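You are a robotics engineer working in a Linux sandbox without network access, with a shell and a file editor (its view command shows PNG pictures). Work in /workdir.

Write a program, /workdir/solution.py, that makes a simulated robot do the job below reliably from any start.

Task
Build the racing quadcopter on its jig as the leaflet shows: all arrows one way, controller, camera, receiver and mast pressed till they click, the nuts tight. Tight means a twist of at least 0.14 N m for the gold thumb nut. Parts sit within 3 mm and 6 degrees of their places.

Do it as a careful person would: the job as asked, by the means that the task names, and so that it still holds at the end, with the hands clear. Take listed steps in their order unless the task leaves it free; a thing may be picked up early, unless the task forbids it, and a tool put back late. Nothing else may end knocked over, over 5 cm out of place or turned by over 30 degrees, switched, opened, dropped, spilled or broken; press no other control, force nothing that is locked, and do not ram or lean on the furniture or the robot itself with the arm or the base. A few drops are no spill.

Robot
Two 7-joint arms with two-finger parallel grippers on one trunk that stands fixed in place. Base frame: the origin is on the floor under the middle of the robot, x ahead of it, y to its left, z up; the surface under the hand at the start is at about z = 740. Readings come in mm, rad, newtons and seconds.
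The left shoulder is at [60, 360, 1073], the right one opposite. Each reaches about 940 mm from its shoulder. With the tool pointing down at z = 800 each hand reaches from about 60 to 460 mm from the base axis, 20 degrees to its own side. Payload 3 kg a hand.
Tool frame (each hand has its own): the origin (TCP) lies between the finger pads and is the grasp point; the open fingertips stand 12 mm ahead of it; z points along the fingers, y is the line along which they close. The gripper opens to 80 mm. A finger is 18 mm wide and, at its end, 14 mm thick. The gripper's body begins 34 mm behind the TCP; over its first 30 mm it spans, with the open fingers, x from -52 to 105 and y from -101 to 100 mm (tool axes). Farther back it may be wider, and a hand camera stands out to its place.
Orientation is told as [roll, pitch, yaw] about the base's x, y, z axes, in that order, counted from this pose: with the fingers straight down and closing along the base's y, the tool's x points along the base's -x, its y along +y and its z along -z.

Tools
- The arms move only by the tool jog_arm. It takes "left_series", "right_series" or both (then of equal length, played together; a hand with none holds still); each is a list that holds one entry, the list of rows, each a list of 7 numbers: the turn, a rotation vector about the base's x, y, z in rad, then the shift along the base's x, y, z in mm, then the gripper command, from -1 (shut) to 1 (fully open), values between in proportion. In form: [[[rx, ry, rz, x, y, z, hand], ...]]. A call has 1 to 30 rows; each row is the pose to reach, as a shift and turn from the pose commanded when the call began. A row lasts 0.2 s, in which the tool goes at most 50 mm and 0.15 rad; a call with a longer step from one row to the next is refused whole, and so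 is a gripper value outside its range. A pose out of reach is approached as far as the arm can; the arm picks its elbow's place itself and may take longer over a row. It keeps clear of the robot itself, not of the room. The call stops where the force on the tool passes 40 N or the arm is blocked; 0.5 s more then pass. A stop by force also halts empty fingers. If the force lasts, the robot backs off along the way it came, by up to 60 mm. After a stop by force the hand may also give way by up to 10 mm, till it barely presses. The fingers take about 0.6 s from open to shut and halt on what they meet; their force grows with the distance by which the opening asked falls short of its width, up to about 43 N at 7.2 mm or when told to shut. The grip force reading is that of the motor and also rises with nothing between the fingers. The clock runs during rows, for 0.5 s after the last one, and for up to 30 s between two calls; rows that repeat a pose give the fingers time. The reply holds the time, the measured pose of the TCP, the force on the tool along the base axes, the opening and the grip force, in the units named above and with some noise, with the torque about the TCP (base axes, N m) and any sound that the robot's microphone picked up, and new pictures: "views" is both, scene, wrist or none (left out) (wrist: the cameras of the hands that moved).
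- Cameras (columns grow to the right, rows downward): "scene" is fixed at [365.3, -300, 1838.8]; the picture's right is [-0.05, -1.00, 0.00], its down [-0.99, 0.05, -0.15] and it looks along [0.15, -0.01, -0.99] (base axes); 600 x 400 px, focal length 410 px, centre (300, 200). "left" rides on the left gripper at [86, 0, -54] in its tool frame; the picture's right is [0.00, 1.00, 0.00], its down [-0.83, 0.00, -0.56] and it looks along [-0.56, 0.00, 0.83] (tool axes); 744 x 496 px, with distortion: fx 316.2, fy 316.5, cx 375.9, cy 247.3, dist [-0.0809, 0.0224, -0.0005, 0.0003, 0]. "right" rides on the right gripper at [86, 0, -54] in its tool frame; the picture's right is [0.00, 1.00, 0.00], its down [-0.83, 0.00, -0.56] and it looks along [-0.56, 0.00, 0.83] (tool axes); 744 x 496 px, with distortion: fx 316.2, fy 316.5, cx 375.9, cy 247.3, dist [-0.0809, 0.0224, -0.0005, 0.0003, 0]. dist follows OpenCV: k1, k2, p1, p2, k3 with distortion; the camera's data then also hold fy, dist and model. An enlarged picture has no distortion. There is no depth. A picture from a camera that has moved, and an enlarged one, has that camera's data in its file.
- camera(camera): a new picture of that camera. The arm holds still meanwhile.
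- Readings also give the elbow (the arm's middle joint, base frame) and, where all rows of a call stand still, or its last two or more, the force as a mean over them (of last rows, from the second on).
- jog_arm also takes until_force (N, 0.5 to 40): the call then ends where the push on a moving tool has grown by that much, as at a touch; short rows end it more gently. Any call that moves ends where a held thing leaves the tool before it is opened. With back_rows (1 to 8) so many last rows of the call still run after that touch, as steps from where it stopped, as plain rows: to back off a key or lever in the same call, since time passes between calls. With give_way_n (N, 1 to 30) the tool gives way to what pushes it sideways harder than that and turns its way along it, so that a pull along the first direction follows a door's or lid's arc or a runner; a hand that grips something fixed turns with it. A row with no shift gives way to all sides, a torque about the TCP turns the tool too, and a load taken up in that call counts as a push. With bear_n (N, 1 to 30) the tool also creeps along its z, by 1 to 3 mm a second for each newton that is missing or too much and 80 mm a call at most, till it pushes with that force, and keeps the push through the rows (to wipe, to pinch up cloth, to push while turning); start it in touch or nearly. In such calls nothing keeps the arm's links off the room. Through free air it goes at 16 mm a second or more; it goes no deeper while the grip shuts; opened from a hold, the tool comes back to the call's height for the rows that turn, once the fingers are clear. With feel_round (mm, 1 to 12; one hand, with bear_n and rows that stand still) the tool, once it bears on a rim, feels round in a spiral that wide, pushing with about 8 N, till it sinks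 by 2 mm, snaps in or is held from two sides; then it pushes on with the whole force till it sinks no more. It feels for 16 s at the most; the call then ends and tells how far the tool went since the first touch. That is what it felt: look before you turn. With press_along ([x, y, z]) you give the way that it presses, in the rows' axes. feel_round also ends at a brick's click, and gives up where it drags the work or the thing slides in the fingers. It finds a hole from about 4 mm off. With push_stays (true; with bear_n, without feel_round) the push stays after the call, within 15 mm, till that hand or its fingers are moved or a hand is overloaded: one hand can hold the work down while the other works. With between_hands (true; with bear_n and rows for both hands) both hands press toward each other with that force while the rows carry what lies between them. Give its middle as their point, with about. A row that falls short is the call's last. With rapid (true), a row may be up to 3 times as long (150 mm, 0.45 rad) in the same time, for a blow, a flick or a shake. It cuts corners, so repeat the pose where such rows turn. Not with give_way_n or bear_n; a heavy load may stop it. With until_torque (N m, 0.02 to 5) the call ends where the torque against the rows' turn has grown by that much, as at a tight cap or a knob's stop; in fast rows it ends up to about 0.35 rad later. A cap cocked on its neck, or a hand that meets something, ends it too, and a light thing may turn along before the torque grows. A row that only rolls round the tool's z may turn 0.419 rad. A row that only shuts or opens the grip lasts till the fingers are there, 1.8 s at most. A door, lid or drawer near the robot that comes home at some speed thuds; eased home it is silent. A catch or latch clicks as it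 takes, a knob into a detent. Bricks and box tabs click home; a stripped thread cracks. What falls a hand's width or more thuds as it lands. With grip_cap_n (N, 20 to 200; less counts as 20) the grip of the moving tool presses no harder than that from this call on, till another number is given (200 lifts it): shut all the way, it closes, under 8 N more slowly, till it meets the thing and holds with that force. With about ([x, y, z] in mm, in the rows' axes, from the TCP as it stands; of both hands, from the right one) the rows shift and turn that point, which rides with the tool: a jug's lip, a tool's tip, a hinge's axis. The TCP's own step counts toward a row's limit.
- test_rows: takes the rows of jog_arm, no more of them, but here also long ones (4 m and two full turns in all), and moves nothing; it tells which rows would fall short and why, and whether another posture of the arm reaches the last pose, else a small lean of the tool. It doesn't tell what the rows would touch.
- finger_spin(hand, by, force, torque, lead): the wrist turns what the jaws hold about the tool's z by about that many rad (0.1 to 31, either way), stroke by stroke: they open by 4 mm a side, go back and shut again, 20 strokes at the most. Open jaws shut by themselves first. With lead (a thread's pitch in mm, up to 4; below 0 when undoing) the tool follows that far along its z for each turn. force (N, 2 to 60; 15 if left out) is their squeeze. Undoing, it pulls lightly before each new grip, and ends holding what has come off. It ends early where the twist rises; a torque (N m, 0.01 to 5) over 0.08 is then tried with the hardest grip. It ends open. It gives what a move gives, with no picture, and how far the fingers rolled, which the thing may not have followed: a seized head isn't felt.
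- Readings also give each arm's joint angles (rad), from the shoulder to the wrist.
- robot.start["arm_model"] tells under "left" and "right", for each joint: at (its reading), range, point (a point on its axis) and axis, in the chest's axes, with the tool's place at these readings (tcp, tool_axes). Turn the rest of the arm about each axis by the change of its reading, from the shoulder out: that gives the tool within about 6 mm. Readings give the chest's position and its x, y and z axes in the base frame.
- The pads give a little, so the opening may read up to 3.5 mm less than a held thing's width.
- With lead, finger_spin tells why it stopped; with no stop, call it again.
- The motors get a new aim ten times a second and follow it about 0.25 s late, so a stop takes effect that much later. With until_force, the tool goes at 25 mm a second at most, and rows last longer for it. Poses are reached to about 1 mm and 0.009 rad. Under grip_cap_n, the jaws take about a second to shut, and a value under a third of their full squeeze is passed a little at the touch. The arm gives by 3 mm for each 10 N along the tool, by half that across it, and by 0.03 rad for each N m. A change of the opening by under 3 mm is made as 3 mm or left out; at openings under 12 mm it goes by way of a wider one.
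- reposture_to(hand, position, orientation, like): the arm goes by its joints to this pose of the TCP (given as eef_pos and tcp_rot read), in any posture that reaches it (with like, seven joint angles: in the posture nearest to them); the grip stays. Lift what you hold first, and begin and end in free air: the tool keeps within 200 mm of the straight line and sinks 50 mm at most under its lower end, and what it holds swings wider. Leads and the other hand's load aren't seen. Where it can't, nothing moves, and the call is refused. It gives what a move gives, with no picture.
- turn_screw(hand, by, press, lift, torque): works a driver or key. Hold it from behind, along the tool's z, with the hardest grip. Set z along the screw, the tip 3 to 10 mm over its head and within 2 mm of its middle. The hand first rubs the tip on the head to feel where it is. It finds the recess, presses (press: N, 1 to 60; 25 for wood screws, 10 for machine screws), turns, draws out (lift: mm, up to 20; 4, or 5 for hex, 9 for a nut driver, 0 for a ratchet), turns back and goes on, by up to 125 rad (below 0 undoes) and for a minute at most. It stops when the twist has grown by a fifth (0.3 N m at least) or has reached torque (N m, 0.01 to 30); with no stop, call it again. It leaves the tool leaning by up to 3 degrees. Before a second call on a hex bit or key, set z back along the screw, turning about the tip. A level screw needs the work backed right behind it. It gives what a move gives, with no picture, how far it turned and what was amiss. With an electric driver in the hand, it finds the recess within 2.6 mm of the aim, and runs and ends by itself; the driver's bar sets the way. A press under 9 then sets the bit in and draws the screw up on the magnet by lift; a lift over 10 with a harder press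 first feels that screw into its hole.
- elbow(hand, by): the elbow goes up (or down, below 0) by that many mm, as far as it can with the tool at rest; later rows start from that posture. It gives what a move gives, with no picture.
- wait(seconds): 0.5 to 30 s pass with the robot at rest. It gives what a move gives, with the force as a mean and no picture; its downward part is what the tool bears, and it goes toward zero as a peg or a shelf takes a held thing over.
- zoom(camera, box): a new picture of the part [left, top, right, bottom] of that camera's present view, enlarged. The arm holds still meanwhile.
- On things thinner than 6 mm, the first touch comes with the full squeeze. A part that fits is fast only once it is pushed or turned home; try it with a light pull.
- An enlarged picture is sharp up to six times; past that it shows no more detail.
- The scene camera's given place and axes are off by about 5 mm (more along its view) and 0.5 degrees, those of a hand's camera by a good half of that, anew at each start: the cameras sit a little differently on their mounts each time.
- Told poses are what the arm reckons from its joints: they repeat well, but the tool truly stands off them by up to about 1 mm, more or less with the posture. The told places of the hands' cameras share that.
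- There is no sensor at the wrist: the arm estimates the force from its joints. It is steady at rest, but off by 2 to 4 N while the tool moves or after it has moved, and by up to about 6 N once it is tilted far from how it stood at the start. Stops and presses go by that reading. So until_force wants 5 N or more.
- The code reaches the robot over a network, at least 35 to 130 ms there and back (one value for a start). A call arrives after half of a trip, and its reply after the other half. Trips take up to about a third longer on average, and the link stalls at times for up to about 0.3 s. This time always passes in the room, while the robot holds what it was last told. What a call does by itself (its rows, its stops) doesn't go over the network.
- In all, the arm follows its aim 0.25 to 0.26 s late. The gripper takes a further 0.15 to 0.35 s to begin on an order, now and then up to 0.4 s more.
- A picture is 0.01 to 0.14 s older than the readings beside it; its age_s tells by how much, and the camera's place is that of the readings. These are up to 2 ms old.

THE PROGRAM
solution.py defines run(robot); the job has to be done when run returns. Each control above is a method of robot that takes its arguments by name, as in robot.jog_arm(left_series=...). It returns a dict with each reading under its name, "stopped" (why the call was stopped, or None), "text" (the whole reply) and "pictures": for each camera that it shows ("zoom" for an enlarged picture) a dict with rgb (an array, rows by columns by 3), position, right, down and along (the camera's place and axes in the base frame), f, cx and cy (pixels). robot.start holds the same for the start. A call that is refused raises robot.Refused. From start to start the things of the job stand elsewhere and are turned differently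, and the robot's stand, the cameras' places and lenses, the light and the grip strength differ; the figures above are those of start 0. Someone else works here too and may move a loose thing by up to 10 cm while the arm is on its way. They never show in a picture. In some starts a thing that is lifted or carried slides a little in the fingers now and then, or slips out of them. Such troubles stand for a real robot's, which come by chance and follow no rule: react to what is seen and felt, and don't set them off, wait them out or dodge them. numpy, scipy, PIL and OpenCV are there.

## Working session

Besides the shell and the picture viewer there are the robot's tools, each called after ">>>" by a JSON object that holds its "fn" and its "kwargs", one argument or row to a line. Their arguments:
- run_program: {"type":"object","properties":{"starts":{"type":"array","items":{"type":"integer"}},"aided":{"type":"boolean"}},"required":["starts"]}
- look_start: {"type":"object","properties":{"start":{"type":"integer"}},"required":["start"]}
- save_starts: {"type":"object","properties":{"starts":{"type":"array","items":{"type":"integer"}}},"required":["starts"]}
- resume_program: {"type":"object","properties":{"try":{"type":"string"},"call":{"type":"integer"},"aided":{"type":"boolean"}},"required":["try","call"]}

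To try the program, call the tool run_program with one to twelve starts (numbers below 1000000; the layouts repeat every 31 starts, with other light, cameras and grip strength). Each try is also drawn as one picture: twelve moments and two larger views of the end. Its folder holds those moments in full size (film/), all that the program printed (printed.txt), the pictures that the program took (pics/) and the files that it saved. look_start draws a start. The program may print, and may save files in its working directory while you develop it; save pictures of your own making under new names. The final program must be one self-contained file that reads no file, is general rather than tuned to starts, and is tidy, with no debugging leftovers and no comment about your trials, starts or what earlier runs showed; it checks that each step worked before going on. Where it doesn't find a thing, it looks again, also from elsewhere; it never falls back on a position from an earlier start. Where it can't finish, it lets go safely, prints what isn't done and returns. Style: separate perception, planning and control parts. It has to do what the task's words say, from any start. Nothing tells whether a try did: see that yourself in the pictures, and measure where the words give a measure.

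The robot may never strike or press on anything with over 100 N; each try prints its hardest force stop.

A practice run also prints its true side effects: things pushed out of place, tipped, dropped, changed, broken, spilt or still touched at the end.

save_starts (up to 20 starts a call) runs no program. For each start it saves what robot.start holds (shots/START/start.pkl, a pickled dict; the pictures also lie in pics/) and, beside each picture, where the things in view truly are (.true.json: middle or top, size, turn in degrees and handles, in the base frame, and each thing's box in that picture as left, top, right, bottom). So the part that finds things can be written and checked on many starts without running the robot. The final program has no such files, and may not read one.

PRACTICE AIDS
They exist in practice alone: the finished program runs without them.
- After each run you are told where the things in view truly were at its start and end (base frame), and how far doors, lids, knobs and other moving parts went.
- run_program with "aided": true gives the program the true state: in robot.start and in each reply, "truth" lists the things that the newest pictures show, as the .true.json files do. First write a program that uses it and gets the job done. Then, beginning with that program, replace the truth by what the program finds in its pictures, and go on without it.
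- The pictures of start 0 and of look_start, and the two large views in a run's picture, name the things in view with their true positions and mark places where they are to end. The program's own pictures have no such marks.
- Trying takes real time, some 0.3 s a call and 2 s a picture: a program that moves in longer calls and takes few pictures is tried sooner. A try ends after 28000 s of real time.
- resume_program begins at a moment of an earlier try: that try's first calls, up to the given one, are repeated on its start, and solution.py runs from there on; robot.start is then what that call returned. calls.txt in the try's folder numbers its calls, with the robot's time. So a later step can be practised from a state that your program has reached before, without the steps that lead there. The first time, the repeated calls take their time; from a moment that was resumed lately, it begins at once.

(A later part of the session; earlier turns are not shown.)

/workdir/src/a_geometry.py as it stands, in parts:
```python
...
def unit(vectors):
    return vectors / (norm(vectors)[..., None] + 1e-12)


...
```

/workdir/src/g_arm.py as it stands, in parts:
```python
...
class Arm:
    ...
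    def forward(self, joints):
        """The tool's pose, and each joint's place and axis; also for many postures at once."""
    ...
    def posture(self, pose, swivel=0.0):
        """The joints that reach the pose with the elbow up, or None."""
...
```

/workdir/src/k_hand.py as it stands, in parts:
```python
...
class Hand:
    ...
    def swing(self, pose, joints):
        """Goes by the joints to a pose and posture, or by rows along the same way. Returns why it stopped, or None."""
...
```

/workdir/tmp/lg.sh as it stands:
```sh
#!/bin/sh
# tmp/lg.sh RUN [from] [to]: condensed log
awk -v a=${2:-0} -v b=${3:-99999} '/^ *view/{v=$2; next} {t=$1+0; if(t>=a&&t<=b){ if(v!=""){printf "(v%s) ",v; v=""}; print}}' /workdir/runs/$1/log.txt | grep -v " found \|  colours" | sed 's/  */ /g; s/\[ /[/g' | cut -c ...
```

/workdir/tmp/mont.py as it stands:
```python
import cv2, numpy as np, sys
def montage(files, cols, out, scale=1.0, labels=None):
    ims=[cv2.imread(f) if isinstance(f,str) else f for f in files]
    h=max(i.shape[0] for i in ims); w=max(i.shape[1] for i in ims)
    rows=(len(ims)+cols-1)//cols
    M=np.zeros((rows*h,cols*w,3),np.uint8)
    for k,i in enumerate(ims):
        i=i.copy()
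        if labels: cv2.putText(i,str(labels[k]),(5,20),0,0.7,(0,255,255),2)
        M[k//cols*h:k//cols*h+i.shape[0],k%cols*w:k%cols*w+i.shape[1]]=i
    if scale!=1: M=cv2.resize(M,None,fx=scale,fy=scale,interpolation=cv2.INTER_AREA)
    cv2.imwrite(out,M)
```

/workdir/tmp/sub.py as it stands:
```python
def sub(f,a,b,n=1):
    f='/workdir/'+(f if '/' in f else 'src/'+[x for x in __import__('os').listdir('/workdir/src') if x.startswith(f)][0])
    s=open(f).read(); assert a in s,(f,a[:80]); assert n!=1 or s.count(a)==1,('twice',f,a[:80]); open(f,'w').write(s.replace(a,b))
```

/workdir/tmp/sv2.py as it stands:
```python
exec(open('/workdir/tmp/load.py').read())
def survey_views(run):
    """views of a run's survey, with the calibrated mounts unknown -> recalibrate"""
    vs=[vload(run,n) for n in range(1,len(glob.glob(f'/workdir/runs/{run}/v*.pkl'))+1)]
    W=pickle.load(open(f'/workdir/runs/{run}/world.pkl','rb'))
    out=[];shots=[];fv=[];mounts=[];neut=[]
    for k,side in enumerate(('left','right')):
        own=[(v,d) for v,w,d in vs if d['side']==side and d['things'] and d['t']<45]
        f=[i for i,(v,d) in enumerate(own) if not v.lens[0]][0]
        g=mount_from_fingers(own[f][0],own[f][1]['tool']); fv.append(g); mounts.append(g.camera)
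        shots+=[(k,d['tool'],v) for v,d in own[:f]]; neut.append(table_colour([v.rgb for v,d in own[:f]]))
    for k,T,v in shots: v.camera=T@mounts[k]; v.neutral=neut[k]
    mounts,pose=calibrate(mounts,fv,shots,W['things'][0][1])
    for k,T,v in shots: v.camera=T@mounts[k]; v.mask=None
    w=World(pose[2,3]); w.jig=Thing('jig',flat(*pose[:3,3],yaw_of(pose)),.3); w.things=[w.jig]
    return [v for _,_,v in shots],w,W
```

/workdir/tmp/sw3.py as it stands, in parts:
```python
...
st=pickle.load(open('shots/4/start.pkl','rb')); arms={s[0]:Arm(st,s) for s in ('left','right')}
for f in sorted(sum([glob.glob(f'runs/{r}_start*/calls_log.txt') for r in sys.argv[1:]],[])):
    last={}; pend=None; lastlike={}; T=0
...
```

```bash
cd /workdir; rm -rf bak/src_ctx10_start; cp -r src bak/src_ctx10_start
python3 - <<'E'
import sys; sys.path.insert(0,'tmp')
from sub import sub
sub('g_','''BALL = unit(np.array([p for p in itertools.product((-1, -0.4, 0.4, 1), repeat=3) if np.abs(p).max() == 1]))
BALL_RADII = np.array([85, 85, 64, 62, 52, 54, 58, 72, 68, 60, 56, 65, 65, 50.0])''','''BALL = unit(np.array([p for p in itertools.product((-1, -0.4, 0.4, 1), repeat=3) if np.abs(p).max() == 1]
                     + [*np.eye(3), *-np.eye(3)]))
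BALL_RADII = np.array([85, 85, 58, 58, 50, 52, 54, 70, 66, 58, 54, 65, 65, 50.0])''')
sub('k_','''    def swing(self, pose, joints):
        """Goes by the joints to a pose and posture, or by rows along the same way. Returns why it stopped, or None."""
''','''    def swing(self, pose, joints):
        """Goes by the joints to a pose and posture. Returns why it stopped, or None.

        With a load it goes in stages, as the arm would choose another posture to keep that from tilting on a long way.
        """
        stages = 1 + int(np.abs(joints - self.joints).max() / 1.0) * bool(self.load)
        way = np.linspace(self.joints, joints, stages + 1)[1:]
        return next(filter(None, map(self.reposture, [*self.arm.forward(way)[0][:-1], pose], way)), None)

    def reposture(self, pose, joints):
''')
E
export OMP_NUM_THREADS=1; (python3 tmp/mock.py $(seq 0 2 30) > tmp/m0.txt 2>&1 & python3 tmp/mock.py $(seq 1 2 29) > tmp/m1.txt 2>&1; wait); cat tmp/m0.txt tmp/m1.txt | cut -c1-330
```

```text
== 0
   bottomp:l>-26 nut:r>49!690 powerbo:r~-15 receive:r~ camera:r>-26 camera:r>-26 sim 655 cpu 13
== 2
   nut:r>-15 bottomp:l> mast:l>28 nut:l>49!699 orangea:r40 HOE(power board,83,26,685) deckpla:r> powerbo:r>-15 receive:r>-26 camera:r> camera:r>-26 standof:l> sim 785 cpu 19
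== 4
   standof:r> topplat:r> nut:r>-15 deckpla:l> powerbo:r>15 camera:r>49 standof:l> standof:l>-15 standof:l>15 nut:r>-15 mast:l> sim 750 cpu 19
== 6
   deckpla:r> standof:r> nut:r> orangea:r-26 HOE(power board,66,21,695) bottomp:l> powerbo:r>-15!692 receive:r~-26 camera:r>40 camera:r>-26 standof:l> standof:l>-26 nut:r>-26 mast:l> sim 844 cpu 23
== 8
   standof:r> control:r> powerbo:r>-26!695 standof:l>-34!709 bottomp:r> camera:r~ camera:r>-26 standof:r>-34 nut:r>-15 mast:l>-15 sim 754 cpu 20
== 10
   standof:r> standof:r> bottomp:r> powerbo:r~ camera:l>-26 standof:l> standof:l>-26 topplat:l>-15 nut:l>49 sim 751 cpu 18
== 12
   topplat:r> orangea:r>55 whitear:r> camera:r>-26 standof:l>-26 standof:r>-34 mast:l> sim 703 cpu 16
== 14
   topplat:r> nut:r>-15 nut:r>-15 orangea:r28 HOE(white arm,81,26,681) bottomp:l> orangea:r>40 receive:r~ camera:r> camera:r>-26 standof:l> nut:l> mast:l>-26 sim 803 cpu 20
== 16
   standof:r> standof:r> nut:r>49 nut:r>-15 nut:r>-15 bottomp:l> whitear:r>-15 whitear:r>-15 powerbo:r>49 receive:r~ camera:r~-26 camera:r>-26 standof:l>-26 mast:l> sim 861 cpu 19
== 18
   standof:r> nut:r>-15 nut:r>-15 bottomp:l> orangea:r>15 deckpla:l> control:r>28!694 camera:r>-26 standof:r>-26 mast:l>15 sim 721 cpu 17
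== 20
   standof:r> orangea:r40 HOE(power board,114,38,673) orangea:r49 HOE(nut,114,21,653) bottomp:r>-26 whitear:r> deckpla:l> camera:r>-26 standof:l>!692 nut:r>-15 sim 761 cpu 22
== 22
   standof:r> mast:r>49!705 orangea:r28 HOE(receiver,58,21,709) powerbo:r~40!700 receive:r~-26 camera:r> camera:r>-26 standof:l>!689 standof:l>-15 sim 734 cpu 18
== 24
   camera:r~49!702 bottomp:l>-15 orangea:r>-15!689 orangea:r> camera:r>-26 standof:r>15 standof:l>-15 mast:l>-34!690 sim 729 cpu 15
== 26
   bottomp:l>!690 whitear:r> deckpla:r> camera:r~-26 camera:r>-26 standof:r>15 standof:l> nut:r>-26 mast:l>15 sim 749 cpu 16
== 28
   standof:r> orangea:r28 HOE(nut,42,26,704) bottomp:l> orangea:r> whitear:r> deckpla:r> powerbo:r~-15 camera:r>49 nut:r>-26 nut:r>-15 nut:r>15 mast:l>-15 sim 806 cpu 22
== 30
   standof:r> whitear:r28 HOE(nut,42,26,691) nut:r>49 standof:l>55!702 bottomp:l>23 powerbo:r> receive:r~ camera:r>-15 standof:l>-15 mast:l> sim 770 cpu 18
== 1
   deckpla:r> standof:r> bottomp:l> receive:r>-26 camera:r~ camera:r>-26 standof:l>-15 standof:r>-26 nut:r>-15 mast:l> sim 741 cpu 19
== 3
   standof:r> whitear:r-34 HOE(nut,74,21,708) bottomp:l> orangea:r> orangea:r> whitear:r> receive:r~ camera:r>-26 standof:l>-15 nut:l>-15 nut:r>-26 mast:l> sim 804 cpu 23
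== 5
   topplat:r> deckpla:r> nut:r>-15 bottomp:l> powerbo:r> receive:r~ camera:r> camera:r>49 standof:l> standof:r>-26 nut:r>-15 mast:l>-34 sim 783 cpu 20
== 7
   standof:r> nut:r>-15 whitear:r40 HOE(power board,82,26,672) bottomp:l> whitear:r>28 control:r>-15 camera:r>49 mast:l>-15!689 sim 693 cpu 19
== 9
   ! travel right no route [ 646. -379.  798.] [ 895. -499.  853.]
   FAILED search nut 18
   bottomp:r> standof:r> orangea:r49 orangea:r55 HOE(camera,36,26,702) camera:r>40!706 orangea:r>15 powerbo:r> receive:r>49 standof:r>-26 nut:r>-15 sim 724 cpu 28
== 11
   FAILED the power board cannot be reached 6
   standof:r> control:r>-26!709 bottomp:l> sim 252 cpu 14
== 13
   whitear:r-26 HOE(controller,82,21,707) bottomp:l> whitear:r> deckpla:l> powerbo:r> receive:r>-15 camera:r>-26 standof:l>-34 mast:l> sim 757 cpu 19
== 15
   nut:r>-15 bottomp:l> whitear:r> whitear:r> deckpla:r> receive:r~-26 camera:r> camera:r>49 standof:r>-15 standof:l> topplat:l>-26 nut:r>-15 nut:l>-15 mast:l> sim 879 cpu 19
== 17
   receive:r~55 nut:r>-15 powerbo:r~-26!690 whitear:r>-15 camera:l>-26 standof:l>-15 topplat:l> mast:l>-26 sim 738 cpu 14
== 19
   deckpla:r> mast:l>49!693 bottomp:l> orangea:r> control:r~-15 receive:r~ camera:r>49 standof:r>-15 standof:l>15 nut:r>15 sim 756 cpu 20
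== 21
   standof:r> topplat:r> nut:r> whitear:r40 HOE(power board,82,21,686) whitear:r>15 powerbo:r>-15 receive:r>-15 camera:r>49 standof:r>-15 standof:l> nut:l> mast:l> sim 803 cpu 19
== 23
   nut:r>49!695 standof:l>40!704 whitear:r49 HOE(camera,114,32,687) orangea:r> powerbo:r> receive:r>15 camera:r>-15 camera:r>-26 standof:l> standof:l> nut:r>15 mast:l>-15 sim 809 cpu 23
== 25
   standof:r> standof:r> whitear:r>-26 bottomp:l>!690 deckpla:l> receive:r~49 camera:r> camera:r>-26 mast:l> sim 728 cpu 15
== 27
   deckpla:r> nut:r>-15 nut:r>-26!697 bottomp:r> powerbo:r>40 camera:r>49 camera:r>-26 standof:l> standof:l>-15 standof:r>-26 topplat:r> nut:l> mast:l>-34 sim 802 cpu 20
== 29
   standof:r> standof:l>55 orangea:r28 HOE(nut,42,21,682) nut:r>-26!701 bottomp:l> whitear:r> deckpla:r> powerbo:r> camera:r>-26 standof:l>-34 nut:r>-26 mast:l> sim 789 cpu 18
```

```bash
cd /workdir; for f in runs/0{18,19,20,21}_start*/calls_log.txt; do grep -H -B4 ' dropped' $f | sed 's/calls_log.txt//; s/^runs.//' | cut -c1-190; done | head -90
```

```text
018_start38/-   view 23
018_start38/- 186.5   held bottom plate 0.86 [ 0.01 -0.01 -0.52 -0.16  0.09  0.02] 0.85 [ 0.03 -0.01 -0.62 -0.17  0.13  0.02]
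018_start38/-   jog right n=25 last=[  0.    -0.     1.81 262.42 -21.77   2.18  -1.  ] {}
018_start38/-   -> 192.0 r [ 649.9 -120.   814.3] F[0.6 1.  0.3] w4.8 q[ 0.45 -0.91] stopped in row 23 (right hand): the held thing left the tool; the commanded pose is now the measured one 
018_start38/: 192.0 dropped bottom plate [ 650. -120.  814.]
018_start59/-   view 21
018_start59/- 173.8   held orange arm 0.23 [ 0.26  0.    0.01  0.01 -0.01  0.05] 0.3 [-22.7    1.23  -2.61  -0.73 -22.02   0.36]
018_start59/-   jog right n=23 last=[   0.25    0.63    0.7   447.73 -222.08   63.19   -1.  ] {}
018_start59/-   -> 174.8 r [ 411.2 -149.9  797.9] F[ 0.1 -0.7 -1.4] w0.0 q[ 0.24 -0.43] stopped in row 1 (right hand): the held thing left the tool; the commanded pose is now the measured on
018_start59/: 174.8 dropped orange arm [ 411. -150.  798.]
--
018_start59/-   jog left n=3 last=[ 0.  0.  0.  0.  0. 12. -1.] {}
018_start59/-   -> 312.5 l [745.9 160.9 814.4] F[ 1.   1.4 -2.4] w48.0 q[0.16 1.94]  ['hardest press of base, trunk or arm so far: 36 N', 'stops so far: 2'] {'hardest press of base, trunk or
018_start59/-   jog left n=1 last=[ 0.  0.  0.  0.  0. 20. -1.] {}
018_start59/-   -> 313.3 l [745.4 160.5 834.7] F[-0.1  1.1 -0.6] w39.3 q[0.19 1.95]  ['hardest press of base, trunk or arm so far: 36 N', 'stops so far: 2'] {'hardest press of base, trunk or
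018_start59/: 313.3 dropped bottom plate [745. 160. 835.]
020_start62/-   view 52
020_start62/- 391.1   held controller 0.94 [-0.45  0.06  0.1   0.02  0.04 -0.04] 0.94 [-0.47  0.06  0.11  0.03  0.03 -0.03]
020_start62/-   jog right n=1 last=[ 650.28 -320.06  855.55    0.07    0.44    0.      2.07    0.01    0.63   -1.51] swing
020_start62/-   -> 392.7 r [ 563.2 -523.8  807.6] F[1.2 2.9 0.7] w0.0 q[ 0.03 -1.96] stopped (right hand): the held thing left the tool; the commanded pose is now the measured one  {'stopped
020_start62/: 392.7 dropped controller [ 563. -524.  808.]
--
020_start62/-   jog right n=1 last=[ 771.9  -682.8   903.6    -0.42    0.98   -0.01    0.99    0.01    1.18    1.11] swing
020_start62/-   -> 817.0 r [ 772.5 -682.9  903.9] F[-0.8 -1.1 -1.4] w19.1 q[-0.03  1.11]  ['stops so far: 1, the hardest at 40 N'] {'stops so far': '1, the hardest at 40 N'}
020_start62/-   jog right n=1 last=[ 627.86 -280.14  833.46    0.14    0.45    0.      2.12    0.      0.59    0.14] swing
020_start62/-   -> 817.7 r [ 772.6 -682.8  904.3] F[-0.8 -0.8 -1. ] w0.0 q[-0.02  1.11] stopped (right hand): the held thing left the tool; the commanded pose is now the measured one ['heard
020_start62/: 817.7 dropped nut [ 773. -683.  904.]
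020_start64/-   view 32
020_start64/- 217.8   held orange arm 0.85 [ 0.03 -0.14 -0.14  0.05 -0.13 -0.16] 0.85 [ 0.07 -0.15 -0.25  0.1  -0.08 -0.16]
020_start64/-   jog right n=1 last=[ 704.11 -291.56  952.98    0.1     0.42    0.      1.8     0.01    0.92    0.89] swing
020_start64/-   -> 220.3 r [ 539.7 -154.5  824. ] F[ 0.6 -0.8 -0.8] w0.0 q[ 0.   -0.95] stopped (right hand): the held thing left the tool; the commanded pose is now the measured one ['stops
020_start64/: 220.3 dropped orange arm [ 540. -154.  824.]
--
020_start64/-   view 47
020_start64/- 339.2   held white arm 0.78 [ 0.    0.04 -0.38 -0.01 -0.    0.04] 0.78 [ 0.21  0.03 -0.84 -0.11  0.23  0.02]
020_start64/-   jog right n=1 last=[ 555.9  -447.5   904.5    -0.15    0.14   -0.02    2.38    0.      0.62    1.41] swing
020_start64/-   -> 340.7 r [ 558.5 -448.4  877.9] F[-1.4 -1.2 -1.1] w0.0 q[-0.04  1.4 ] stopped (right hand): the held thing left the tool; the commanded pose is now the measured one ['stops
020_start64/: 340.7 dropped white arm [ 558. -448.  878.]
020_start65/-   view 26
020_start65/- 184.8   held bottom plate 0.89 [-0.13 -0.05  0.04 -0.23  0.03  0.05] 0.89 [-0.14 -0.05  0.05 -0.24  0.03  0.05]
020_start65/-   jog left n=1 last=[363.43 -19.12 807.71   0.9    0.34   0.     2.44   0.03   0.37   0.71] swing
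020_start65/-   -> 187.0 l [554.6 -17.2 807.8] F[-2.5 -2.3  2.5] w30.7 q[0.   1.22] stopped (left hand): the held thing left the tool; the commanded pose is now the measured one ['stops so f
020_start65/: 187.0 dropped bottom plate [555. -17. 808.]
021_start106/-   jog right n=3 last=[ 0.  0.  0.  0.  0. 12. -1.] {}
021_start106/-   -> 376.4 r [ 425.6 -163.6  766.4] F[-0.8  1.8  0. ] w57.0 q[-0.01 -0.92]   
021_start106/-   jog right n=1 last=[ 0.  0.  0.  0.  0. 20. -1.] {}
021_start106/-   -> 377.4 r [ 425.7 -163.9  786.1] F[-0.7  0.5  0.4] w47.2 q[-0.   -0.92] stopped in row 1 (right hand): the held thing left the tool  
021_start106/: 377.4 dropped deck plate [ 426. -164.  786.]
021_start95/-   jog right n=1 last=[ 402.42 -487.48  895.87   -0.38   -0.21    0.      2.87   -1.99    0.37   -0.7 ] swing
021_start95/-   -> 194.6 r [ 402.7 -487.6  895.5] F[-1.4  2.7 -0.9] w26.7 q[ 0.01 -0.71]   
021_start95/-   jog right n=1 last=[ 402.42 -487.48  775.87   -0.28    0.26    0.      2.73   -2.38    0.59   -0.16] swing
021_start95/-   -> 195.8 r [ 404.2 -490.2  848.2] F[ 1.5  1.5 -0.8] w0.0 q[ 0.   -0.49] stopped (right hand): the held thing left the tool ['heard: thud'] {'heard': 'thud'}
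021_start95/: 195.8 dropped orange arm [ 404. -490.  848.]
--
021_start95/-   jog right n=1 last=[648.9   20.3  916.     0.83   0.65  -0.32   1.56   0.24   0.96   2.01] swing
021_start95/-   -> 840.2 r [648.6  20.1 915.6] F[-1.2  0.4 -1.1] w57.0 q[-0.31  2.01]   
021_start95/-   jog right n=1 last=[ 649.23 -219.41  829.66    0.23    0.53    0.      2.01    0.      0.61    1.8 ] swing
021_start95/-   -> 841.9 r [ 655.  -201.2  836.4] F[-1.4 -1.  -0.2] w4.1 q[-0.04  1.82] stopped (right hand): the held thing left the tool  
021_start95/: 841.9 dropped top plate [ 655. -201.  836.]
```

```bash
cd /workdir; cat tmp/vs.py tmp/wl.py tmp/load.py; W=170 tmp/lg.sh 021_start95 838 1000 | head -70; python3 tmp/vs.py 021_start95 108 109 110 111 -n
```

```text
exec(open('/workdir/tmp/load.py').read())
a=[x for x in sys.argv[1:] if x!='-n']; vshow(a[0],[int(x) for x in a[1:]],cols=2 if len(a)-1 in(2,4) else 3,over='-n' not in sys.argv)
"""wl(run,view) -> mock Job with the world saved at that view"""
import sys; A=sys.argv[1:]; sys.argv=sys.argv[:1]; __name__='x'
exec(open('/workdir/tmp/mock.py').read())
def wl(run,n):
    J=setup(int(run.split('start')[1])%31); v,w0,d=vload(run,n); w=J.world
    w.things=w0.things; w.jig=w.things[0]; w.level,w.walls=w0.level,w0.walls; w.clutter=pickle.load(open(f'runs/{run}/world.pkl','rb'))['clutter']
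    for t in w.things:
        if t.seat: t.seat=min([s for s in SEATS if s.kind==t.kind],key=lambda s:norm((w.jig.pose@s.pose-t.pose)[:3,3]))
    return J,w,v,d
import sys,pickle,glob,json,time,os
sys.path[:0]=['/workdir/tmp','/workdir']
log=lambda *a:None
for f_ in sorted(glob.glob('/workdir/src/[a-y]_*.py')): exec(compile(open(f_).read(),f_,'exec'))
from mont import montage
np.set_printoptions(suppress=True,precision=2,linewidth=170)
def campose(p):
    T=np.eye(4); R=np.array([p['right'],p['down'],p['along']]).T; u,_,v=np.linalg.svd(R); T[:3,:3]=u@v; T[:3,3]=p['position']; return T
def draw(view,items,most=1500,gamma=.7,scale=1):
    im=(255*(view.rgb[:,:,::-1]/255.)**gamma).astype('u1').copy()
    if scale!=1: im=cv2.resize(im,None,fx=scale,fy=scale,interpolation=cv2.INTER_CUBIC)
    for sh,T in items:
        for p in outline(sh,T,view,most)[1]: cv2.circle(im,tuple((((p+.5)*scale-.5)*16).astype(int)),11,(0,255,0),-1,cv2.LINE_AA,4)
    return im
NAMES={'bottom plate':'bottom plate','orange motor arm':'orange arm','white motor arm':'white arm','grey deck plate':'deck plate','blue power board':'power board','purple standoff':'standoff','top plate':'top plate','red flight controller':'controller','yellow nose camera':'camera','green tail receiver':'receiver','white compass mast':'mast','gold thumb nut':'nut'}
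def truepose(t):
    k=NAMES[t['name']]; return k,shift(*t['centre'])@turn(0,0,t['yaw']*DEG)@(turn(np.pi/2,0,0) if k=='camera' and t['tilt']>80 else np.eye(4))@shift(*-SHAPES[k].middle)
def vload(run,n):
    d=pickle.load(open(f'/workdir/runs/{run}/v{n:03d}.pkl','rb')); pic=dict(d['pic'],rgb=cv2.imdecode(d['rgb'],1))
    v=View(pic,d['camera'],[(hand_shape(round(d['width'])),d['tool'])],d['neutral'])
    w=World(d['level']); w.walls=d['walls']
    for k,p,db,s in d['things']:
        t=Thing(k,p,db); t.seat=s or None; w.things.append(t)
    if w.things: w.jig=w.things[0]
    return v,w,d
def vshow(run,ns,out='tmp/o.png',cols=3,over=True):
    ims=[]
    for n in ns:
        v,w,d=vload(run,n); it=[(t.shape,d['tool']@d['load'][1] if d['load'] and False else t.pose) for t in w.things]
        if d['load']: it.append((SHAPES[d['load'][0]],d['tool']@d['load'][1]))
        im=draw(v,it if over else [],400); im=cv2.resize(im,(620,414),interpolation=cv2.INTER_AREA); cv2.putText(im,str(n),(5,20),0,.7,(0,255,255),2); ims.append(im)
    while len(ims)%cols and len(ims)>cols: ims.append(ims[0]*0)
    cv2.imwrite('/workdir/'+out,np.vstack([np.hstack(ims[i:i+cols]) for i in range(0,len(ims),cols)]))
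(v107) 838.8 held top plate 0.94 [-0.14 -0.16 -0.33 -0.13 -0.19 -0.11] 0.94 [-0.14 -0.16 -0.35 -0.13 -0.19 -0.11]
 841.9 dropped top plate [655. -201. 836.]
 841.9 find again top plate [655. -201. 740.]
 841.9 stock gone [] missing ['top plate']
(v114) 868.1 stock gone [] missing ['top plate']
 868.1 tidy top plate [664. -194. 791.]
 868.1 blocked top plate [664. -194. 791.] []
 868.1 tidy top plate [664. -194. 791.]
 868.1 blocked top plate [664. -194. 791.] []
 868.1 tidy top plate [664. -194. 791.]
 868.1 blocked top plate [664. -194. 791.] []
 868.1 tidy top plate [664. -194. 791.]
 868.1 blocked top plate [664. -194. 791.] []
 868.1 tidy top plate [664. -194. 791.]
 868.1 blocked top plate [664. -194. 791.] []
 868.1 tidy top plate [664. -194. 791.]
 868.1 blocked top plate [664. -194. 791.] []
 868.1 tidy top plate [664. -194. 791.]
 868.1 blocked top plate [664. -194. 791.] []
 868.1 tidy top plate [664. -194. 791.]
 868.1 blocked top plate [664. -194. 791.] []
 868.1 tidy top plate [664. -194. 791.]
 868.1 blocked top plate [664. -194. 791.] []
 868.1 blocked top plate [664. -194. 791.] []
```

View /workdir/tmp/o.png

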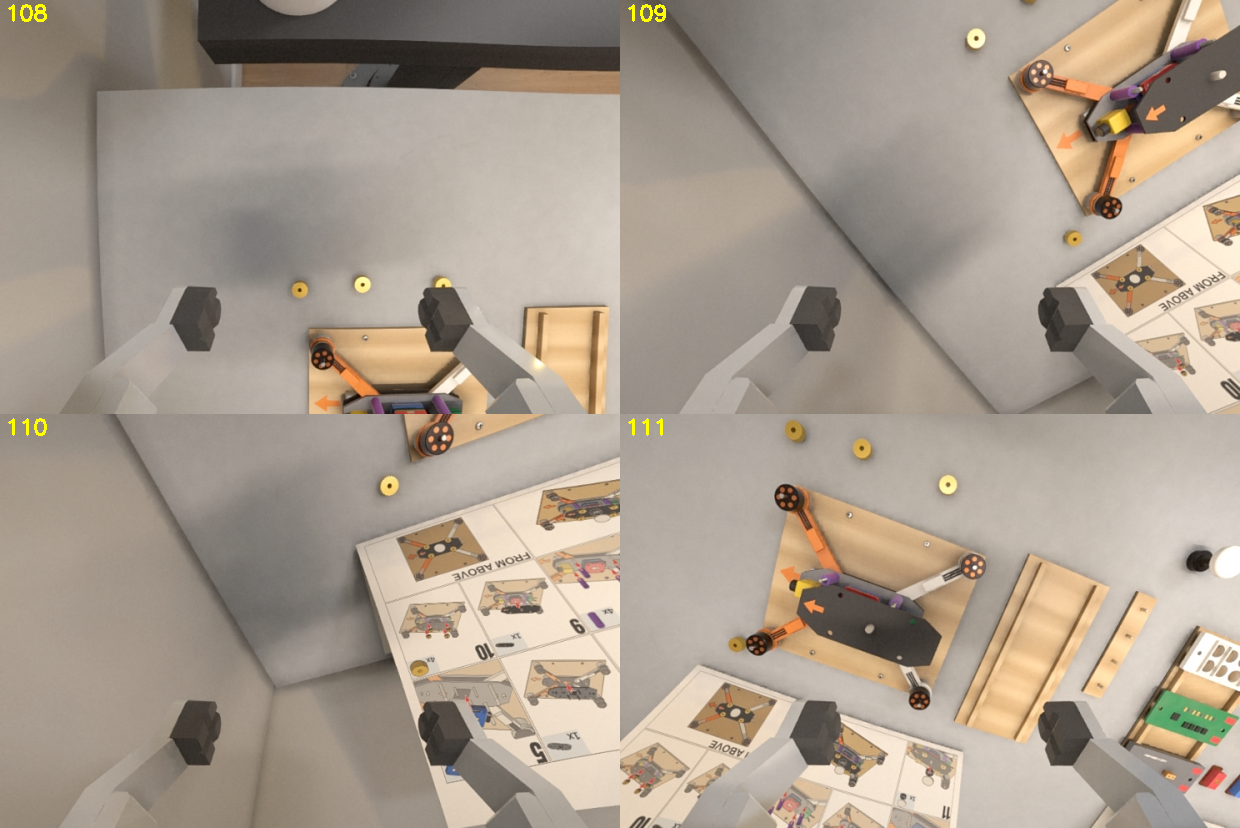

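```bash
cd /workdir; cat src/d_vision.py
```

```text
# =====================================================================================
# Perception, part 1: pictures, and fitting a shape's edges to them
# =====================================================================================

Fit = namedtuple("Fit", "pose score spread")


class View:
    """A picture with the pose of its camera (x right, y down, z ahead)."""

    def __init__(self, picture, camera, hiders=(), neutral=None):
        self.rgb = np.ascontiguousarray(picture["rgb"])
        self.focal = float(picture["f"]), float(picture.get("fy", picture["f"]))
        self.centre = float(picture["cx"]), float(picture["cy"])
        self.lens = [float(term) for term in picture.get("dist", np.zeros(5))]
        self.size = np.array(self.rgb.shape[1::-1])
        self.camera = camera
        self.hiders = list(hiders)
        self.neutral = neutral
        self.mask, self.cache = None, {}

    @property
    def eye(self):
        return self.camera[:3, 3]

    def pixels(self, local):
        """Where points given in the camera's frame show."""
        depth = np.maximum(local[..., 2], 1e-3)
        x, y = local[..., 0] / depth, local[..., 1] / depth
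        k1, k2, p1, p2, _ = self.lens
        if k1:
            r2 = np.minimum(x * x + y * y, 4)
            gain = 1 + r2 * (k1 + k2 * r2) + 2 * (p1 * y + p2 * x)
            x, y = x * gain + p2 * r2, y * gain + p1 * r2
        return np.stack([x * self.focal[0] + self.centre[0], y * self.focal[1] + self.centre[1]], -1)

    def project(self, points):
        return self.pixels((points - self.eye) @ self.camera[:3, :3])

    def cells(self, points):
        """The row and column at which each point shows, and whether it does; they are 0 where not."""
        pixels = self.project(points)
        columns = np.minimum(np.maximum(pixels[..., 0] + 0.5, 0), self.size[0] - 1).astype(np.intp)
        rows = np.minimum(np.maximum(pixels[..., 1] + 0.5, 0), self.size[1] - 1).astype(np.intp)
        return rows, columns, self.unhidden()[rows, columns]

    def sees(self, points):
        return self.cells(points)[2]

    def covered(self, bodies):
        """The pixels that these (shape, pose) pairs cover, as ones."""
        mask = np.zeros(self.size[::-1], np.uint8)
        for shape, pose in bodies:
            for solid in shape.solids:
                local = apply(inverse(self.camera) @ pose, solid.rims)
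                pixels = np.clip(self.pixels(local[local[:, 2] > 5]), -3000, 3000)
                if len(pixels) > 2:
                    cv2.fillConvexPoly(mask, cv2.convexHull(np.round(pixels).astype(np.int32)), 1)
        return mask

    def unhidden(self):
        """The pixels, short of the border, that nothing known to be in the way covers."""
        if self.mask is None:
            self.mask = cv2.dilate(self.covered(self.hiders), np.ones((5, 5), np.uint8), borderValue=1) == 0
        return self.mask

    def behind(self, bodies):
        """The same view with more things in the way."""
        other = copy.copy(self)
        other.hiders, other.mask = self.hiders + list(bodies), None
        return other

    def within(self, frame):
        """The same view, for poses that are given in that frame."""
        self.unhidden()
        other = copy.copy(self)
        other.camera = inverse(frame) @ self.camera
        return other

    def on_level(self, pixels, z):
        """Where the rays through these pixels meet the height z."""
        matrix = np.array([[self.focal[0], 0, self.centre[0]], [0, self.focal[1], self.centre[1]], [0, 0, 1]])
        rays = cv2.undistortPoints(np.array(pixels, float).reshape(-1, 1, 2), matrix, np.array(self.lens))[:, 0]
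        rays = at_height(rays, 1) @ self.camera[:3, :3].T
        return self.eye + rays * ((z - self.eye[2]) / np.minimum(rays[:, 2], -1e-3))[:, None]

    def scale(self, point):
        """Pixels to a millimetre at that point."""
        return self.focal[0] / max(apply(inverse(self.camera), point)[2], 20)

    def tones(self, blur):
        """The picture, smoothed, on a scale that gives edges in dark places their due."""
        if blur not in self.cache:
            smooth = cv2.GaussianBlur(self.rgb.astype(np.float32), (0, 0), blur)
            self.cache[blur] = np.sqrt((smooth + 4) / (self.rgb.mean() + 4)).astype(np.float32)
        return self.cache[blur]

    def edge_maps(self, reach):
        """For eight directions, how clear an edge lies within so many pixels, from 0 to 255."""
        key = ("edges", reach)
        if key not in self.cache:
            tones = self.tones(1.0)
            across, down = (cv2.Sobel(tones, cv2.CV_32F, *way, scale=1 / 8) for way in ((1, 0), (0, 1)))
            xx, xy, yy = ((a * b).sum(2) for a, b in ((across, across), (across, down), (down, down)))
            strength = np.sqrt(xx + yy)
            ridge = np.maximum(strength - cv2.GaussianBlur(strength, (0, 0), 3.0) * 0.8, 0)
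            clear = ridge / (ridge + 0.008)
            direction = np.arctan2(2 * xy, xx - yy)
            disc = cv2.getStructuringElement(cv2.MORPH_ELLIPSE, (2 * reach + 1,) * 2)
            maps = []
            for k in range(8):
                agree = np.clip(np.cos(direction - k * np.pi / 4) * 2.5 - 1.2, 0, 1)
                spread = cv2.dilate((clear * agree).astype(np.float32), disc)
                maps.append((255 * cv2.GaussianBlur(spread, (0, 0), 0.5 + 0.4 * reach)).astype(np.uint8))
            self.cache[key] = np.array(maps)
        return self.cache[key]

    def edge_offsets(self, pixels, normals, reach):
        """The likeliest edge across each pixel: its offset, strength, and whether it gets brighter."""
        span = int(np.ceil(1.5 * reach)) + 3
        steps = np.arange(-span, span + 1, dtype=np.float32)
        line = pixels[:, None] + steps[None, :, None] * normals[:, None]
        side = normals[:, None, ::-1] * [1, -1]
        profile = sum(cv2.remap(self.tones(0.8), (line + k * side).astype(np.float32), None, cv2.INTER_LINEAR,
                                borderMode=cv2.BORDER_REPLICATE) for k in (-1.2, 0, 1.2)) / 3
        change = (profile[:, 2:] - profile[:, :-2]) / 2
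        slope = norm(change)
        before, here, after = slope[:, :-2], slope[:, 1:-1], slope[:, 2:]
        peak = (here >= before) & (here > after)
        offset = steps[2:-2] + np.where(peak, (before - after) / np.minimum(2 * (before - 2 * here + after), -1e-9), 0)
        merit = peak * here / (here + 0.03) * np.exp(-0.5 * (offset / reach) ** 2)
        rows, best = np.arange(len(pixels)), merit.argmax(1)
        return offset[rows, best], (here * peak)[rows, best], np.sign(change[rows, best + 1].sum(1))


def outline(shape, pose, view, most):
    """The shape's edge points that show in the view: their indices, pixels and normals in the picture."""
    seen = shape.edges_seen(apply(inverse(pose), view.eye), most)
    seen = seen[view.sees(apply(pose, shape.points[seen]))]
    pixels = view.project(apply(pose, shape.points[seen]))
    along = unit(view.project(apply(pose, shape.points[seen] + 0.1 * shape.tangents[seen])) - pixels)
    return seen, pixels, along[:, ::-1] * [1, -1]


def align(sights, spreads, reaches, most=500):
    """Finds the numbers that bring shapes' edges onto the edges in pictures.

    A sight is (shape, view, place), where place(numbers) is the shape's pose in the camera's frame.
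    The numbers start at zero, and are expected to stay within their spreads. Each reach (mm) is one
    round of matching. Returns the numbers, the share of edge points that matched, and the covariance.
    """
    count = len(spreads)
    spreads = np.r_[spreads, 0.3]
    numbers = np.zeros(count + 1)
    for reach in reaches:
        matches = []
        for shape, view, place in sights:
            pose = view.camera @ place(numbers[:count])
            seen, pixels, normals = outline(shape, pose, view, most)
            if len(seen):
                window = float(np.clip(reach * view.scale(apply(pose, shape.middle)), 1.2, 25))
                offset, strength, polarity = view.edge_offsets(pixels, normals, window)
                matches.append((view, place, shape.points[seen], normals, (pixels * normals).sum(1) + offset,
                                strength, polarity, np.full(len(seen), window)))
        if not matches:
            return numbers[:count], 0.0, np.diag(spreads[:count] ** 2)

        def misses(trial):
            return np.concatenate([(view.pixels(apply(place(trial[:count]), points)) * normals).sum(1)
                                   - found + trial[count] * polarity
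                                   for view, place, points, normals, found, _, polarity, _ in matches])

        strength, window = (np.concatenate([match[k] for match in matches]) for k in (5, 7))
        trust = strength ** 2 / (strength ** 2 + 0.015 ** 2)
        miss = misses(numbers)
        slopes = np.stack([(misses(numbers + 1e-3 * step) - miss) * 1e3 for step in np.diag(spreads)], 1)
        change = np.zeros(count + 1)
        for tolerance in (1.0, 0.6, 0.4, 0.4):
            left = miss + slopes @ change
            weights = trust / (1 + (left / (tolerance * window)) ** 2) ** 2 / (0.8 + 0.2 * window) ** 2
            normal = slopes.T @ (slopes * weights[:, None]) + np.eye(count + 1)
            change = -np.linalg.solve(normal, slopes.T @ (weights * miss) + numbers / spreads)
        numbers = numbers + change * spreads
    matched = float(np.mean(trust / (1 + ((miss + slopes @ change) / window) ** 4)))
    covariance = np.linalg.inv(normal) * np.outer(spreads, spreads)
    return numbers[:count], matched, covariance[:count, :count]


def refine(shape, pose, views, spreads, reaches=(1.5, 0.8, 0.4, 0.25, 0.25), most=500):
    """The pose near this one that fits best; spreads bound its shift and turn along the base's axes."""
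    pivot = shift(*shape.middle)

    def changed(step):
        return moved(pose @ pivot, step) @ inverse(pivot)

    sights = [(shape, view, lambda step, back=inverse(view.camera): back @ changed(step)) for view in views]
    step, score, covariance = align(sights, np.array(spreads, float), reaches, most)
    return Fit(changed(step), score, np.sqrt(np.diag(covariance)))


def edge_scorer(shape, pose, views, most):
    """A function that tells how well the edges agree with the pictures, for each of many poses near this one."""
    middle, outlines = apply(pose, shape.middle), []
    for view in views:
        seen, _, normals = outline(shape, pose, view, most)
        outlines.append((view, shape.points[seen], np.round(np.arctan2(*normals.T[::-1]) * 8 / np.pi).astype(int) % 8))

    def scores(poses, reach):
        total = np.zeros(len(poses))
        for view, points, direction in outlines:
            maps = view.edge_maps(int(np.clip(round(reach * view.scale(middle)), 1, 9)))
            rows, columns, _ = view.cells(placed(poses, points))
            total += maps[direction, rows, columns].sum(1)
        return total / 255 / max(sum(len(points) for _, points, _ in outlines), 25)

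    return scores


def stepped(shape, pose, steps):
    """The poses after many steps, each a shift and a turn about the shape's middle."""
    middle = apply(pose, shape.middle)
    poses = np.tile(np.eye(4), (len(steps), 1, 1))
    spins = Rotation.from_rotvec(steps[:, 3:]).as_matrix()
    poses[:, :3, :3] = spins @ pose[:3, :3]
    poses[:, :3, 3] = spins @ (pose[:3, 3] - middle) + middle + steps[:, :3]
    return poses


def grid(*ranges):
    """All steps on a grid; each of six ranges is (extent, pitch), or 0 for none."""
    axes = [np.arange(-int(r[0] / r[1]), int(r[0] / r[1]) + 1) * r[1] if r else [0.0] for r in ranges]
    return np.array(list(itertools.product(*axes)))


def best_step(shape, pose, views, steps, reach, most=160):
    """The pose after the step that suits the pictures' edges best, and its score."""
    poses, scorer = stepped(shape, pose, steps), edge_scorer(shape, pose, views, most)
    scores = np.concatenate([scorer(poses[first:first + 1000], reach) for first in range(0, len(poses), 1000)])
    return poses[scores.argmax()], scores.max()
```

```bash
cd /workdir; cat tmp/ev.py | head -40; cat tmp/sub.py; cat tmp/st.py; grep -o "'name'[^}]*}" -m1 runs/021_start95/calls_log.txt | head -2; python3 -c "
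import pickle;d=pickle.load(open('runs/021_start95/world.pkl','rb'));print(d['truth'][:2])"
```

```text
"""score the detector on saved surveys: python3 tmp/ev.py [-v] [-s] layouts"""
exec(open('/workdir/tmp/sv2.py').read())
def run_of(n):
    return [r.split('/')[-1] for r in sorted(glob.glob('/workdir/runs/0[1-9]*_start*')) if int(r.split('start')[1])%31==n and os.path.exists(r+'/world.pkl') and int(r.split('/')[-1][:3])>15][int(os.environ.get('K',0))]
def truth_of(n,W):
    out=[]
    lists=[W.get('truth') or []]+[next(v for v in json.load(open(f)).values() if isinstance(v,list) and v and isinstance(v[0],dict)) for f in glob.glob(f'/workdir/shots/{n}/pics/*.true.json')]
    for t in sum(lists,[]):
        if t['name'] in NAMES and 'centre' in t and not any(o['name']==t['name'] and norm(np.subtract(o['centre'],t['centre']))<8 for o in out): out.append(t)
    return out
def compare(w,truth):
    notes=[]; used=set()
    for t in truth:
        k=NAMES[t['name']]; c=[x for x in w.loose(k) if x not in used]
        x=min(c,key=lambda x:norm(x.middle-t['centre']),default=None)
        if x is None or norm(x.middle-t['centre'])>25: notes.append(f"MISS {k} {t['centre']} tilt{t['tilt']}"); continue
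        used.add(x); d=norm(x.middle-t['centre']); dt=abs(tilt_of(x.pose)/DEG-t['tilt']); dy=abs(wrap(yaw_of(x.pose)-t['yaw']*DEG))/DEG if k not in ROUND else 0
        if k=='standoff': dt=min(dt,abs(180-dt))
        if d>7 or dt>8 or dy>10: notes.append(f"OFF {k} {t['centre']} d{d:.0f} tilt{dt:.0f} yaw{dy:.0f}")
    for x in w.loose():
        if x not in used and x.kind!='nut': notes.append(f'EXTRA {x.kind} {x.middle.round()}')
    if w.missing('nut'): notes.append(f"nuts-{w.missing('nut')}")
    notes+=[f'no {k}' for k in ('rack','peg strip') if not any(x.kind==k for x in w.things)]
    return notes
if __name__=='__main__':
  if '-v' in sys.argv: log=print
  for n in [int(a) for a in sys.argv[1:] if a[0]!='-']:
    try: run_of(n)
    except IndexError: continue
    vs,w,W=survey_views(run_of(n)); t0=time.time(); find_everything(w,vs)
    print(n,f'{time.time()-t0:.0f}s',compare(w,truth_of(n,W)),[(h.kind,round(h.score,2)) for h in w.hints if w.missing(h.kind)],flush=True)
def sub(f,a,b,n=1):
    f='/workdir/'+(f if '/' in f else 'src/'+[x for x in __import__('os').listdir('/workdir/src') if x.startswith(f)][0])
    s=open(f).read(); assert a in s,(f,a[:80]); assert n!=1 or s.count(a)==1,('twice',f,a[:80]); open(f,'w').write(s.replace(a,b))
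import sys,glob,re,numpy as np,collections
np.set_printoptions(suppress=True,precision=2,linewidth=170)
D=collections.defaultdict(list); S=collections.defaultdict(list)
num=lambda s:[float(x) for x in re.findall(r'-?\d+\.?\d*(?:e[-+]\d+)?',s)]
for pre in sys.argv[1:]:
  for f in sorted(glob.glob(f'/workdir/runs/{pre}*/log.txt')):
    kind=None
    for l in open(f):
        m=re.search(r'held ([a-z ]+) (\d.\d+)',l)
        if m: kind=m[1]; hs=float(m[2])
        if ' build ' in l: bs=num(l)[1]
        if '  down ' in l: v=num(l); D[kind].append([np.hypot(v[1],v[2]),v[3],np.hypot(v[7],v[8]),hs,bs])
        if 'seated?' in l: v=num(l); S[kind].append([v[1],np.linalg.norm(v[2:5]),abs(v[4]),np.hypot(v[5],v[6]),abs(v[7])])
for k,v in D.items():
    v=np.array(v); print(f'{k:13s} n{len(v):3d} lat {np.median(v[:,0]):.2f}/{v[:,0].max():.2f} z {v[:,1].min():.1f}..{np.median(v[:,1]):.1f}..{v[:,1].max():.1f} F {v[:,2].max():.1f} held {v[:,3].min():.2f} build {v[:,4].min():.2f}/{np.median(v[:,4]):.2f}', ('seated min %.2f max '%np.min(S[k],0)[0]+str(np.max(S[k],0)[1:])) if S[k] else '')
[{'name': 'bottom plate', 'centre': [745.0, 18.0, 781.0], 'size': [155.0, 58.0, 52.0], 'yaw': -90.0, 'tilt': 0, 'foot_top_z': [755.0, 807.0]}, {'name': 'orange motor arm', 'centre': [426.0, -169.0, 757.0], 'size': [132.0, 31.0, 34.0], 'yaw': -72.0, 'tilt': 0, 'foot_top_z': [740.0, 774.0]}]
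```

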